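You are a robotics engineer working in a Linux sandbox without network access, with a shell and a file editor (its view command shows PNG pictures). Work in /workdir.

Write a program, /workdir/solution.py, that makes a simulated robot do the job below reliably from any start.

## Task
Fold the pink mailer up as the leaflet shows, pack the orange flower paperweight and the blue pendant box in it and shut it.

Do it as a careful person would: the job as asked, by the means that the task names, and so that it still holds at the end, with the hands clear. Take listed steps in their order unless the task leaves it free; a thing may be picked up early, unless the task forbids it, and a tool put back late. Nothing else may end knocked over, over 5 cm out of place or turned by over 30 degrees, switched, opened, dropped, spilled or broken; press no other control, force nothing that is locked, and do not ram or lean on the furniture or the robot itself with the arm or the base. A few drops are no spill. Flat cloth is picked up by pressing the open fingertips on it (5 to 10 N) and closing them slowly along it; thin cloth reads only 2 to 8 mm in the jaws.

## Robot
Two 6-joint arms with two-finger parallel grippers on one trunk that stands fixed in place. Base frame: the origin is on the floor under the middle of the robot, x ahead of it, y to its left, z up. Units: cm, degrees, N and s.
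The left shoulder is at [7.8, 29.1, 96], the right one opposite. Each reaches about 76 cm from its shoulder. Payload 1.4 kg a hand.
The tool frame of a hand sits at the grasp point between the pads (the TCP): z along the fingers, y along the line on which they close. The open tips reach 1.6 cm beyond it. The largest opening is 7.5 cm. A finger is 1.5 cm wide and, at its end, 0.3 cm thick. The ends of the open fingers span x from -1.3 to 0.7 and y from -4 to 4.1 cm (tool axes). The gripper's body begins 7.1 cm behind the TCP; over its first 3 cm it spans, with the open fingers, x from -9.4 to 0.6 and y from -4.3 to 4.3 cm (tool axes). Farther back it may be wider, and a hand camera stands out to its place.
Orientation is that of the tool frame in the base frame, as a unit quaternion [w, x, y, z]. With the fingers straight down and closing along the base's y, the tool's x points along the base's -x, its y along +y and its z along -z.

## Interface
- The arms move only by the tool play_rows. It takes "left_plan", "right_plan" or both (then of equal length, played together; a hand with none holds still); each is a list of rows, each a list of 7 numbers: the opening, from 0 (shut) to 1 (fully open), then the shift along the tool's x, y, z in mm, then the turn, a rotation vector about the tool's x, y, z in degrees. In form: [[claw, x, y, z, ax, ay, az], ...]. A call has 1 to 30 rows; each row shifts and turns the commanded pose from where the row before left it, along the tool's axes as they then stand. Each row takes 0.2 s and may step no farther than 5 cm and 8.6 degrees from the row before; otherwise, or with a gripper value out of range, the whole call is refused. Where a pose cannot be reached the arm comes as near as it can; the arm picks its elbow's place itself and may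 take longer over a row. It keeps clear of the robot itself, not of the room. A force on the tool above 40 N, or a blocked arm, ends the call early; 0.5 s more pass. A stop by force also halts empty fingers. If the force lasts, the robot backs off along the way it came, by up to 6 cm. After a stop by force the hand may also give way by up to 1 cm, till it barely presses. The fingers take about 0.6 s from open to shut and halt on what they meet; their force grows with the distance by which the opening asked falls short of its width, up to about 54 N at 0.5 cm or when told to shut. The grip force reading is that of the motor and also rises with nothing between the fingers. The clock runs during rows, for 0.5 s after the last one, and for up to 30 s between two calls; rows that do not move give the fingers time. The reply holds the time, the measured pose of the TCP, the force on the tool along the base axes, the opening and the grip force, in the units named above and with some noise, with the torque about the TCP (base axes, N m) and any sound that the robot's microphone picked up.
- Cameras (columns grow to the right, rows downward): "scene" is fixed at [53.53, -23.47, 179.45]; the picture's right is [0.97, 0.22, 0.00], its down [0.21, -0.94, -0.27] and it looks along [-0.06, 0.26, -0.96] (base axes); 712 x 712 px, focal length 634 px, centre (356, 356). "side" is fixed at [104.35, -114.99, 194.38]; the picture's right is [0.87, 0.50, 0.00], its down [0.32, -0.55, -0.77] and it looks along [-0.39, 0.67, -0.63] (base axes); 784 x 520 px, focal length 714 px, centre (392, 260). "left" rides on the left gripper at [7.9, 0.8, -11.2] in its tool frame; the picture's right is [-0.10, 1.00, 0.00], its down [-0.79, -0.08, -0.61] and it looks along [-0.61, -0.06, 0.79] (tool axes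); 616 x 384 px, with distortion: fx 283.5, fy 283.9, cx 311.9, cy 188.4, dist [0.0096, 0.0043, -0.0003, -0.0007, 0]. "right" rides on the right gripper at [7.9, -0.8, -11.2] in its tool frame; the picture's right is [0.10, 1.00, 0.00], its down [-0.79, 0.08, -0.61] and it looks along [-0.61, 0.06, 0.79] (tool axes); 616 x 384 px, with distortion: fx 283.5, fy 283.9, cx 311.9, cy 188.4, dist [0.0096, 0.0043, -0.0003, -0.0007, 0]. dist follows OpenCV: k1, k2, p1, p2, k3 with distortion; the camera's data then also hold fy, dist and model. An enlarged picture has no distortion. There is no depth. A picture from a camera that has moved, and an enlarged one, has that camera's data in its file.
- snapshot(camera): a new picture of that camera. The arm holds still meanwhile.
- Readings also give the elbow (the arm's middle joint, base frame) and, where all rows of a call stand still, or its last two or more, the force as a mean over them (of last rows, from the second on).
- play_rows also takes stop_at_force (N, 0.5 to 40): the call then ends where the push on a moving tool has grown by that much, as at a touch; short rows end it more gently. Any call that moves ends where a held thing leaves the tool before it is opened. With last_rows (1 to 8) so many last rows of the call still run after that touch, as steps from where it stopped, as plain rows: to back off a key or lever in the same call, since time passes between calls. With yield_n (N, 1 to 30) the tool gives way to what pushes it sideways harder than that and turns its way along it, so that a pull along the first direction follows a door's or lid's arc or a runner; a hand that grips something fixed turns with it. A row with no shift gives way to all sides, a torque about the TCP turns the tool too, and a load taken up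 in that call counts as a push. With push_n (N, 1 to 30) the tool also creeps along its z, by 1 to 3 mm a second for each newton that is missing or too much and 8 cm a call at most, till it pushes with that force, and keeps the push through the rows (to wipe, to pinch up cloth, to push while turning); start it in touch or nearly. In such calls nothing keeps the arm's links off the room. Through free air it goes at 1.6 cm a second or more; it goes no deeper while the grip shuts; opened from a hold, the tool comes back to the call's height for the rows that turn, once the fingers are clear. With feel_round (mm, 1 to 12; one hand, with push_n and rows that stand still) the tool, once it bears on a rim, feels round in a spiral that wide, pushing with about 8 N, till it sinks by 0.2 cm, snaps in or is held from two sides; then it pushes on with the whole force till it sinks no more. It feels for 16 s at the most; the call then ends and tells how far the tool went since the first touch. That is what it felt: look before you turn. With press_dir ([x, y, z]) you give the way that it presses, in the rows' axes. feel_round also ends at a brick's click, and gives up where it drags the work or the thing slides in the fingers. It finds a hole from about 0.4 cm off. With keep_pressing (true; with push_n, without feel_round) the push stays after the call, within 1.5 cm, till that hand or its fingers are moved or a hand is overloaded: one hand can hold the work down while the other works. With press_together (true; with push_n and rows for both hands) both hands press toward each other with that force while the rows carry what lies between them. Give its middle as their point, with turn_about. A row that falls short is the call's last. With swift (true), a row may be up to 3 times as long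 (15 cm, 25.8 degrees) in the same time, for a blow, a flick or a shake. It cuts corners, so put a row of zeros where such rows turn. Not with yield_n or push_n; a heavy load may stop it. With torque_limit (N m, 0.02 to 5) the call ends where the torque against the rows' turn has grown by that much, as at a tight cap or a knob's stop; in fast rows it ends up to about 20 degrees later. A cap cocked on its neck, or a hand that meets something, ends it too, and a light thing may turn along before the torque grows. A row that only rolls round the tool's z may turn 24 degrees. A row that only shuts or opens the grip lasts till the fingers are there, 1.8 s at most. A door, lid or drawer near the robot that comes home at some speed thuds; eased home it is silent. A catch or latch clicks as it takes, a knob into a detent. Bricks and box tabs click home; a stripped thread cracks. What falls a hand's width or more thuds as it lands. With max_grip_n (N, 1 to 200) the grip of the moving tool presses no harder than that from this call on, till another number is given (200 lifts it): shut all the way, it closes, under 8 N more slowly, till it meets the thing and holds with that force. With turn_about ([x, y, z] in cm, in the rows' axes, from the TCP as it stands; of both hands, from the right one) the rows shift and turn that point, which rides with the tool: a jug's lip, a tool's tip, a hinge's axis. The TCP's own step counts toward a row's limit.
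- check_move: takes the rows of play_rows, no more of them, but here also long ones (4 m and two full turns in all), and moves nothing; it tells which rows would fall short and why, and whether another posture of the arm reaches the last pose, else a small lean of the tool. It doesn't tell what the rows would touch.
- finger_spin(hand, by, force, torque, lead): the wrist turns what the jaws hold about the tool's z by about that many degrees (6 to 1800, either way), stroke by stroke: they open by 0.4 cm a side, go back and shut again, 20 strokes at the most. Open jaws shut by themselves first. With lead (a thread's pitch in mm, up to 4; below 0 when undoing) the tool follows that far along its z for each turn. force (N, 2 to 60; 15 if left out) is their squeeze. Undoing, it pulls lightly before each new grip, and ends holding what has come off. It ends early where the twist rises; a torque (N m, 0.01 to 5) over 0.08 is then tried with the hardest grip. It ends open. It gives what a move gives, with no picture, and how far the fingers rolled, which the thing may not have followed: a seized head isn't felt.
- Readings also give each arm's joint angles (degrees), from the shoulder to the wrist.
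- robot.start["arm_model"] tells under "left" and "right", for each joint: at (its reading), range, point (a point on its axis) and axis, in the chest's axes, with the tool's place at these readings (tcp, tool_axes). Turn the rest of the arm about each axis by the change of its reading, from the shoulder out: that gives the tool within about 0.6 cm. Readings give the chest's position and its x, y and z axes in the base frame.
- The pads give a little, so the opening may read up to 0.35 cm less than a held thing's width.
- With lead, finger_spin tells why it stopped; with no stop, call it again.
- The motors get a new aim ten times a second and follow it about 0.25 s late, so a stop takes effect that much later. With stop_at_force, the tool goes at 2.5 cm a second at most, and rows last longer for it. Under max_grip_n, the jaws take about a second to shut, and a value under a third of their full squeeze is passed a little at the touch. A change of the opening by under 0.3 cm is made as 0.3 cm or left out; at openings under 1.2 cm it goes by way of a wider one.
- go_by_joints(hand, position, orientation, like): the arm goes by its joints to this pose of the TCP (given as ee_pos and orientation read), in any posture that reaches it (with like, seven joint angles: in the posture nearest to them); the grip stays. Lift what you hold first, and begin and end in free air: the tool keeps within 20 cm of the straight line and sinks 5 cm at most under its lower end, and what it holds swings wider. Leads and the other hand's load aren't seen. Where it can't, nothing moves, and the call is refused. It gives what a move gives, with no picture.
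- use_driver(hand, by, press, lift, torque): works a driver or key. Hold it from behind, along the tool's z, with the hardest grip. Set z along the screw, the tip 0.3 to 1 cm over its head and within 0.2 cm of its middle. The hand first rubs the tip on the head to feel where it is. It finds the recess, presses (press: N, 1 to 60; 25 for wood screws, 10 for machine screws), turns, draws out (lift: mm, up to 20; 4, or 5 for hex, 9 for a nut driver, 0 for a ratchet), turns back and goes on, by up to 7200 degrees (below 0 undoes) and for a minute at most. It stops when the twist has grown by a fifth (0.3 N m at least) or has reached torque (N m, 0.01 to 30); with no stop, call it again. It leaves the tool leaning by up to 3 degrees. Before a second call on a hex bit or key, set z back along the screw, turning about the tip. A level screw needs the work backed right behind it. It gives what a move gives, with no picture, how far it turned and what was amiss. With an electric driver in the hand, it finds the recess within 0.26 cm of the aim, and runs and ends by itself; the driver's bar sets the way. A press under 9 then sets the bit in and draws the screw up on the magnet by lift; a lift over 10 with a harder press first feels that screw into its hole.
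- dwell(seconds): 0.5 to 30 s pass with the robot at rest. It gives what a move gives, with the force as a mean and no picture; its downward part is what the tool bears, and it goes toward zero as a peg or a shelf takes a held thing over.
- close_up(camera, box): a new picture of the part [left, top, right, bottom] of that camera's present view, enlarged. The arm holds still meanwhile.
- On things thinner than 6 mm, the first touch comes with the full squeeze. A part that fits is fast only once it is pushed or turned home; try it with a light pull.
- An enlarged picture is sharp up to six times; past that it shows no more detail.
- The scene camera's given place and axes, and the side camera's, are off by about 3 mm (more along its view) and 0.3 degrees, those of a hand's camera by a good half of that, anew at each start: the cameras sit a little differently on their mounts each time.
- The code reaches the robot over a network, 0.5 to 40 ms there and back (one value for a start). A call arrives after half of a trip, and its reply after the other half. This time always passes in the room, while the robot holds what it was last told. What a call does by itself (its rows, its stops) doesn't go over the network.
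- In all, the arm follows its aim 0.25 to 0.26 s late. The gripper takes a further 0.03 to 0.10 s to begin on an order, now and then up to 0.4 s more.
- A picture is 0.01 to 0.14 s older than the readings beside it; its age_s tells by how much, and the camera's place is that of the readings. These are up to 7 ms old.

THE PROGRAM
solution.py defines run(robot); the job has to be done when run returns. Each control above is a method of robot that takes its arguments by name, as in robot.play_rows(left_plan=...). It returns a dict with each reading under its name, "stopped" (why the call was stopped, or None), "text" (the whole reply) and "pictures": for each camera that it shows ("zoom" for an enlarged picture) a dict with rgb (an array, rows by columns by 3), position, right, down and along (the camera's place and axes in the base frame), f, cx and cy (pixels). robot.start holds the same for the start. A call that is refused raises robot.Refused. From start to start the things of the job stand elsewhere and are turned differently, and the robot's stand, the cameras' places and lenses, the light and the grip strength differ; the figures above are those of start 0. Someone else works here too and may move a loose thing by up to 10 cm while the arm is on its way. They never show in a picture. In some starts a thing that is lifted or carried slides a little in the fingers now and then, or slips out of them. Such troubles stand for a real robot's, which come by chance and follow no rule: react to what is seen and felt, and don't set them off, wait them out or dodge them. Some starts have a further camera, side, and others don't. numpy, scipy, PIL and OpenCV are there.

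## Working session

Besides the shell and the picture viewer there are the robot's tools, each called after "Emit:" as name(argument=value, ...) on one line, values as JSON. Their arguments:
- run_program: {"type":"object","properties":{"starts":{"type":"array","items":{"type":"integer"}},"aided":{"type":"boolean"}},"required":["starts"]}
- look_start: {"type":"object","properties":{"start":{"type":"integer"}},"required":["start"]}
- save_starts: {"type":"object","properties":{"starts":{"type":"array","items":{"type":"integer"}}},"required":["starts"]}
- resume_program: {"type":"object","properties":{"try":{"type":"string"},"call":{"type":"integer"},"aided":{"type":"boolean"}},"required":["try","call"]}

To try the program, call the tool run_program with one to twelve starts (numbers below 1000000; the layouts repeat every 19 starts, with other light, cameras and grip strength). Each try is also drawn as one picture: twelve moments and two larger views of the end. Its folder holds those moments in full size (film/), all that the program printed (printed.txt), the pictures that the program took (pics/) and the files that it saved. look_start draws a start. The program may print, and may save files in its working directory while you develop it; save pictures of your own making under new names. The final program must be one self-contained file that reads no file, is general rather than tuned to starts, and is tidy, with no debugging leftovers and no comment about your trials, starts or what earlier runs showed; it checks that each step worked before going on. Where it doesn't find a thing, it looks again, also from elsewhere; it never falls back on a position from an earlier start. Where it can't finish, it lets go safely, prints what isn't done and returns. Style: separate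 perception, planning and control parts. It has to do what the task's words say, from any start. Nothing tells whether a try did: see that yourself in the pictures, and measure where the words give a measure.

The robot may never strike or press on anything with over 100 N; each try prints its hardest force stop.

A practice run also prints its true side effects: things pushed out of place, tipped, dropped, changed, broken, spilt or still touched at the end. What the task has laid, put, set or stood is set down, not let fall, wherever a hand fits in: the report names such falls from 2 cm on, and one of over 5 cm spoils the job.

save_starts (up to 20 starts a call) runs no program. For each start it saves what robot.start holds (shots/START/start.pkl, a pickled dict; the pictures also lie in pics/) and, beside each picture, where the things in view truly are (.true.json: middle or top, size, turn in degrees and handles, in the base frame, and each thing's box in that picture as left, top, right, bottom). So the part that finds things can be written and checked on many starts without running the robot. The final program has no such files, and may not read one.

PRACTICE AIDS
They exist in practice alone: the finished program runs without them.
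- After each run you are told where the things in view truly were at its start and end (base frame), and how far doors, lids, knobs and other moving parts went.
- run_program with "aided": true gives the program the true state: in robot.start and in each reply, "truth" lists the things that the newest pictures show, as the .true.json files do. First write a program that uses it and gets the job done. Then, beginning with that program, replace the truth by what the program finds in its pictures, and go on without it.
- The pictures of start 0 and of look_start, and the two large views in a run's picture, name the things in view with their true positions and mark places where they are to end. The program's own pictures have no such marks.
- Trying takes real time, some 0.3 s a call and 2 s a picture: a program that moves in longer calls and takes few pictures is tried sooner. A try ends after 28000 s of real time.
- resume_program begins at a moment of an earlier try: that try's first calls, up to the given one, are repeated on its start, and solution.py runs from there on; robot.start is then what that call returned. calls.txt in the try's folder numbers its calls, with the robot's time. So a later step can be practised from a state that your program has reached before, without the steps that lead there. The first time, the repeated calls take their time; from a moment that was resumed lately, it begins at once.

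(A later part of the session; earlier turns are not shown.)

```bash
cd /workdir && wc -l src/*.py && cat b4.sh && ls runs | tail -20
```

```text
   191 src/a_geom.py
   110 src/b_eyes.py
    96 src/b_model.py
   218 src/b_sight.py
   108 src/b_things.py
   214 src/c_plan.py
   182 src/d_ctrl.py
    15 src/dev1.py
    44 src/dev2.py
    55 src/dev3.py
    60 src/dev4.py
    30 src/e1.py
    23 src/e10.py
     9 src/e11.py
    20 src/e12.py
     9 src/e13.py
    27 src/e14.py
    20 src/e15.py
    10 src/e16.py
    14 src/e17.py
    10 src/e18.py
     8 src/e19.py
    25 src/e2.py
    11 src/e20.py
    11 src/e21.py
     7 src/e22.py
     9 src/e23.py
     7 src/e24.py
     5 src/e25.py
     6 src/e26.py
     4 src/e27.py
     9 src/e28.py
     4 src/e29.py
    18 src/e3.py
    22 src/e30.py
    10 src/e31.py
    28 src/e32.py
    32 src/e33.py
    39 src/e34.py
    46 src/e35.py
    44 src/e36.py
    25 src/e4.py
     7 src/e40.py
     6 src/e41.py
    10 src/e42.py
     4 src/e43.py
     4 src/e44.py
    24 src/e5.py
    16 src/e6.py
     8 src/e7.py
    26 src/e8.py
     6 src/e9.py
   166 src/e_move.py
    97 src/e_order.py
   429 src/e_steps.py
   108 src/extra1.py
   294 src/f_skills.py
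   234 src/g_job.py
    26 src/kin0.py
    46 src/lib0.py
   117 src/lib1.py
   505 src/x_lab.py
  3968 total
#!/bin/bash
# b4.sh 'python lines' [run call]   dev build of the whole job
cd /workdir
( cat src/{a_geom,b_model,b_sight,b_things,b_eyes,c_plan,e_steps,e_move,e_order,d_ctrl,f_skills,g_job}.py
if [ "$1" != final ]; then cat src/dev2.py src/dev4.py; echo "$1"
if [ -n "$2" ]; then echo "STATE='$(base64 -w0 runs/$2/mark_$3.pkl)'"; grep "MARK $3 " runs/$2/printed.txt >&2; else echo STATE=None; fi; fi ) > solution.py
python3 -c "import ast;ast.parse(open('solution.py').read())"; python3 -m pyflakes solution.py 2>/dev/null | head
073_start9
074_start9
075_start9
076_start9
077_start9
078_start9
079_start9
080_start9
081_start12
081_start14
081_start9
082_start18
082_start3
082_start9
083_start0
083_start14
083_start15
083_start2
083_start5
083_start7
```

```bash
cd /workdir && cat src/a_geom.py src/b_model.py
```

```text
import copy
from collections import Counter
from itertools import product

import cv2
import numpy as np
from scipy.optimize import least_squares
from scipy.spatial import ConvexHull
from scipy.spatial.transform import Rotation

# ============================================================================ geometry

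X, Y, Z = np.eye(3)


def unit(v):
    v = np.asarray(v, float)
    return v / np.maximum(np.linalg.norm(v, axis=-1, keepdims=True), 1e-9)


def sin(deg):
    return np.sin(np.radians(deg))


def cos(deg):
    return np.cos(np.radians(deg))


def wrap(deg, period=360):
    return (deg + period / 2) % period - period / 2


def turn(axis, deg):
    """Rotation matrices about a unit axis; the angle may be an array."""
    k = np.cross(np.eye(3), axis)
    deg = np.asarray(deg, float)[..., None, None]
    return np.eye(3) + sin(deg) * k + (1 - cos(deg)) * (k @ k)


def rot_exp(vec):
    return Rotation.from_rotvec(np.radians(vec)).as_matrix()


def rot_log(R):
    return np.degrees(Rotation.from_matrix(R).as_rotvec())


def apply(R, v):
    return (R @ np.asarray(v, float)[..., None])[..., 0]


def transpose(R):
    return np.swapaxes(R, -1, -2)


# ============================================================================ the arms

SIDE = {"left": 1, "right": -1}
OTHER = {"left": "right", "right": "left"}
JOINT_RANGE = np.array([[-148, 173], [-88, 118], [2, 175], [-88, 88], [2, 178], [-118, 118.0]])
JOINT_FRICTION = np.array([0.3, 1.05, 0.9, 0.7, 0.65, 0.6])  # dead band, degrees
JOINT_PLAY = np.array([0.13, 0.07, 0.03, 0.04, 0.11, 0.07])  # by which a joint trails its motor, degrees
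JOINT_STIFFNESS = np.array([80, 80, 80, 10, 10, 10.0])  # N m per radian
UPPER_ARM, FOREARM, WRIST = np.array([0, 0, 26.4]), np.array([-6, 0, 24.5]), 7.4
TIP = np.array([-0.1, 0, 1.6])  # the middle between the fingertips, from the TCP
HAND = np.array([4.4, 0, 16.63]) + TIP  # the same point, from the wrist
FULL_GAP = 7.5
FINGERS_DOWN = np.diag([-1.0, 1, -1])


def link_frames(hand, q):
    """(origin, axes) of the upper arm, the forearm, the wrist link and the fingertips."""
    side = SIDE[hand]
    q = np.moveaxis(np.asarray(q, float), -1, 0)
    swing = turn(Z, -side * q[0])
    upper, fore, wrist = (swing @ turn(Y, a) for a in np.cumsum(q[1:4], axis=0))
    tool = wrist @ turn(X, -side * (q[4] - 90)) @ turn(Z, -side * q[5])
    shoulder = np.array([6, 30 * side, 96]) + 2 * swing[..., 0]
    elbow = shoulder + upper @ UPPER_ARM
    knuckle = elbow + fore @ FOREARM
    centre = knuckle + WRIST * wrist[..., 2]
    return (shoulder, upper), (elbow, fore), (centre, wrist), (centre + tool @ HAND, tool)


def forward(hand, q):
    return link_frames(hand, q)[3]


def inverse(hand, tip, R):
    """Joint angles for a pose of the fingertips, and the degrees left to the nearest limit."""
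    side = SIDE[hand]
    w = np.moveaxis(tip - R @ HAND - [6, 30 * side, 96], -1, 0)
    azimuth = np.degrees(np.arctan2(w[1], w[0]))
    M = turn(Z, -azimuth) @ R
    pitch = np.degrees(np.arctan2(M[..., 0, 2], M[..., 2, 2])) % 360
    yaw = np.degrees(np.arcsin(np.clip(-M[..., 1, 2], -1, 1)))
    M = turn(X, -yaw) @ turn(Y, -pitch) @ M
    roll = np.degrees(np.arctan2(M[..., 1, 0], M[..., 0, 0]))
    out, up = np.hypot(w[0], w[1]) - 2 - WRIST * sin(pitch), w[2] - WRIST * cos(pitch)
    a, b = np.linalg.norm(UPPER_ARM), np.linalg.norm(FOREARM)
    stretch = (out**2 + up**2 - a * a - b * b) / (2 * a * b)
    bend = np.degrees(np.arccos(np.clip(stretch, -1, 1)))
    lift = np.degrees(np.arctan2(out, up) - np.arctan2(b * sin(bend), a + b * cos(bend)))
    elbow = bend + np.degrees(np.arctan2(-FOREARM[0], FOREARM[2]))
    q = np.stack([-side * azimuth, lift, elbow, pitch - lift - elbow, 90 - side * yaw, -side * roll], -1)
    spare = np.minimum(q - JOINT_RANGE[:, 0], JOINT_RANGE[:, 1] - q).min(-1)
    return q, np.minimum(spare, np.where(stretch < 1, 0.4 * bend - 4, 100 * (1 - stretch) - 4))


def jacobian(hand, q):
    """Shift (cm) and turn (degrees) of the fingertips for a degree of each joint."""
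    side = SIDE[hand]
    (shoulder, upper), (elbow, fore), (centre, wrist), (tip, tool) = link_frames(hand, q)
    points = [shoulder - 2 * np.cross(upper[:, 1], Z), shoulder, elbow, elbow + fore @ FOREARM, centre, centre]
    axes = np.array([-side * Z, upper[:, 1], upper[:, 1], upper[:, 1], -side * wrist[:, 0], -side * tool[:, 2]])
    return np.r_[np.radians(np.cross(axes, tip - np.array(points))).T, axes.T]


def give(hand, q, load):
    """The degrees by which the joints give way when the fingertips exert a push (N, N cm)."""
    return np.degrees(jacobian(hand, q).T @ np.r_[np.degrees(load[:3]), load[3:]] / 100 / JOINT_STIFFNESS)


class Misreading:
    """How an arm truly stands beside what its motors read: joints have offsets, links sag, and the trunk leans."""

    CHEST, LEAN = np.array([6, 0, 96]), turn(Y, -1)

    def __init__(self, hand, offset=np.zeros(6), shift=np.zeros(3)):
        self.hand, self.offset, self.shift = hand, offset, shift

    def sag(self, q):
        centre = forward(self.hand, q)[1] @ [-3, 0, -12]
        return 0.94 * give(self.hand, q, np.r_[-Z, np.cross(centre, -Z)]) + [0, 0.7, -0.1, 0, 0, 0]

    def true_pose(self, q):
        tip, R = forward(self.hand, q + self.offset + self.sag(q))
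        return self.CHEST + self.shift + self.LEAN @ (tip - self.CHEST), self.LEAN @ R

    def reading(self, tip, R):
        q = inverse(self.hand, self.CHEST + (tip - self.shift - self.CHEST) @ self.LEAN, self.LEAN.T @ R)[0] - self.offset
        return q - self.sag(q)


def beads(a, b, n):
    return np.linspace(np.array(a, float), np.array(b, float), n)


# Spheres (x, y, z, radius) that fill each link, in its frame.
UPPER_BALLS = beads((0, 0, 8, 4), (0, 0, 26.4, 4.2), 4)
FORE_BALLS = np.r_[beads((-5.5, 0, 3, 3.8), (-6, 0, 20, 3.4), 5), [(-6, -1.2, 24.5, 3.6), (-6, 1.2, 24.5, 3.6)]]
WRIST_BALLS = np.array([(-4, 0, -4.5, 3.3), (-4.5, 0, 0, 3.6), (-7.3, 0, 0, 3.6), (0, 0, 0, 3.5)])
PALM_BALLS = np.array(
    [(-4.3, 0, -12.5, 3.2), (-4.3, 0, -15.5, 3.2)]
    + [(x, y, -9.4, 1.6) for x in (-8, -4.3, -0.5) for y in (-3.5, 0, 3.5)]
    + [(1, 0, -13.7, 1), (3.4, 0, -13.7, 1), (5.8, 0, -13.7, 1), (8.8, 0, -13.7, 2.4)]
)
FINGER_BALLS = np.array(
    [(0, 0.2, -0.4, 0.35), (0.3, 0.25, -1.3, 0.35), (-0.7, 0.25, -1.3, 0.35), (0.2, 0.35, -2.5, 0.45),
     (-1.6, 0.35, -2.5, 0.45), (0.1, 0.55, -4, 0.6), (-1.3, 0.55, -4, 0.6), (-2.6, 0.5, -4, 0.55),
     (-0.2, 0.9, -5.7, 0.9), (-2.2, 0.9, -5.7, 0.9), (-4.2, 0.7, -5.9, 0.8), (-0.5, 1.2, -7.5, 1.2),
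     (-3.2, 1.2, -7.5, 1.2), (-5.8, 0.9, -7.6, 0.9), (-8.4, 0.8, -8.2, 0.9)]
)
RADII = np.concatenate([b[:, 3] for b in (UPPER_BALLS, FORE_BALLS, WRIST_BALLS, PALM_BALLS, FINGER_BALLS, FINGER_BALLS)])
FROM_TIP = np.r_[np.full(len(RADII) - 2 * len(FINGER_BALLS), 12.0), -FINGER_BALLS[:, 2], -FINGER_BALLS[:, 2]]


def arm_balls(hand, q, gap):
    """Centres of the spheres that fill an arm, for any number of postures."""
    upper, fore, wrist, tool = link_frames(hand, q)
    finger = FINGER_BALLS[:, :3] + np.asarray(gap, float)[..., None, None] / 2 * Y
    parts = ((upper, UPPER_BALLS), (fore, FORE_BALLS), (wrist, WRIST_BALLS), (tool, PALM_BALLS),
             (tool, finger), (tool, finger * [1, -1, 1]))
    return np.concatenate([p[..., None, :] + balls[..., :3] @ transpose(R) for (p, R), balls in parts], -2)


class Block:
    """A box-shaped obstacle, given by its corners in a frame."""

    def __init__(self, low, high, origin=(0, 0, 0), axes=np.eye(3)):
        low, high = np.array(low, float), np.array(high, float)
        self.axes, self.half = axes, (high - low) / 2
        self.centre = origin + axes @ (low + high) / 2

    def distance(self, points):
        d = np.abs((points - self.centre) @ self.axes) - self.half
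        return np.linalg.norm(np.maximum(d, 0), axis=-1) + np.minimum(d.max(-1), 0)


BEAM = Block((-7.5, -43, 79.8), (16.4, 43, 85.8))
MAST = Block((-7, -5, 85), (3, 5, 160))


# ============================================================================ the mailer

TABLE = 74.0
CARD = 0.3  # thickness
HALF_DEPTH, EAR_U, WALL_U, TOP_U, INNER_U, WING_U = 5.15, 8.49, 8.83, 14.12, 14.81, 7.7
LID_V, TUCK_V = 10.46, 20.42


def blank_panels():
    """name: (parent, point on the crease, way out from it, outline); u to the right, v to the lid."""

    def both(half):
        return half + [(-u, v) for u, v in half[::-1]]

    ear = [(8.5, 5.5), (12.83, 5.5), (13.22, 5.92), (13.22, 8.67), (10.8, 10.07), (8.5, 10.25)]
    front = both([(0.3, -9.35), (0.78, -9.64), (1.07, -10.37), (8.5, -10.37), (8.5, -5.15)])
    tuck = both([(7.24, 20.42), (7.24, 22.86), (7.07, 23.7), (6.6, 24.42), (5.88, 24.89), (5.04, 25.06)])
    panels = {
        "base": (None, (0, 0), (0, 0), both([(8.83, -5.15), (8.83, 5.15)])),
        "front wall": ("base", (0, -HALF_DEPTH), (0, -1), front),
        "back wall": ("base", (0, HALF_DEPTH), (0, 1), both([(8.5, 5.15), (8.5, 10.46)])),
        "lid": ("back wall", (0, LID_V), (0, 1), both([(7.74, 10.46), (7.74, 20.42)])),
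        "tuck flap": ("lid", (0, TUCK_V), (0, 1), tuck),
    }
    for side, s in (("right", 1), ("left", -1)):
        for name, parent, crease, outline in (
            ("front ear", "front wall", EAR_U, [(u, -v) for u, v in ear[::-1]]),
            ("back ear", "back wall", EAR_U, ear),
            ("outer wall", "base", WALL_U, [(8.83, -5.15), (9.4, -5.28), (14.12, -5.28), (14.12, 5.28), (9.4, 5.28), (8.83, 5.15)]),
            ("wall top", side + " outer wall", TOP_U, [(14.12, -4.9), (14.81, -4.87), (14.81, 4.87), (14.12, 4.9)]),
            ("inner wall", side + " wall top", INNER_U, [(14.81, -4.87), (19.88, -4.56), (19.88, 4.56), (14.81, 4.87)]),
            ("lid wing", "lid", WING_U, [(7.74, 10.7), (8.5, 10.85), (9.15, 11.2), (9.85, 11.8), (10.6, 12.6), (12.08, 14.96), (12.08, 18.2), (7.74, 19.75)]),
        ):
            panels[f"{side} {name}"] = (parent, (s * crease, 0), (s, 0), [(s * u, v) for u, v in outline[::s]])
    flat = lambda points: np.pad(np.array(points, float), [(0, 0)] * (np.ndim(points) - 1) + [(0, 1)])
    return {name: (parent, flat(at), flat(way), flat(outline)) for name, (parent, at, way, outline) in panels.items()}


PANELS = blank_panels()
PANEL_SIDES = {name: ConvexHull(panel[3][:, :2]).equations for name, panel in PANELS.items()}


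class Mailer:
    """Where the mailer lies and how far each crease is folded."""

    def __init__(self, xy, yaw, folds=()):
        self.origin, self.yaw = np.array([xy[0], xy[1], TABLE]), yaw
        self.axes = turn(Z, yaw)
        self.folds = {name: 0.0 for name in PANELS}
        self.folds.update(folds)

    def folded(self, changes):
        return Mailer(self.origin, self.yaw, {**self.folds, **changes})

    @property
    def place(self):
        return np.r_[self.origin[:2], self.yaw]

    def put(self, place):
        return Mailer(place[:2], place[2], self.folds)

    def at(self, u, v, height=0.0):
        return self.origin + self.axes @ [u, v, height]

    def way(self, u, v, up=0.0):
        return self.axes @ [u, v, up]

    def frames(self):
        """For each panel the (origin, axes) that take a point of the flat blank to its place."""
        frames = {"base": (self.origin + CARD / 2 * Z, self.axes)}
        for name, (parent, crease, way, _) in PANELS.items():
            if parent:
                origin, axes = frames[parent]
                fold = turn(np.cross(way, Z), self.folds[name])
                frames[name] = (origin + axes @ (crease - fold @ crease), axes @ fold)
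        return frames

    def on(self, panel, u, v, inward=0.0):
        """The place of a panel's point, which is given as on the flat blank."""
        origin, axes = self.frames()[panel]
        return origin + axes @ [u, v, inward]

    def facing(self, panel):
        """The way that a panel's inner face looks."""
        return self.frames()[panel][1][:, 2]

    def distances(self, points):
        """For each panel, how far points are from it."""
        distances = {}
        for name, (origin, axes) in self.frames().items():
            local = (points - origin) @ axes
            beside = (local[..., :2] @ PANEL_SIDES[name][:, :2].T + PANEL_SIDES[name][:, 2]).max(-1)
            distances[name] = np.hypot(np.maximum(beside, 0), local[..., 2]) - CARD / 2
        return distances
```

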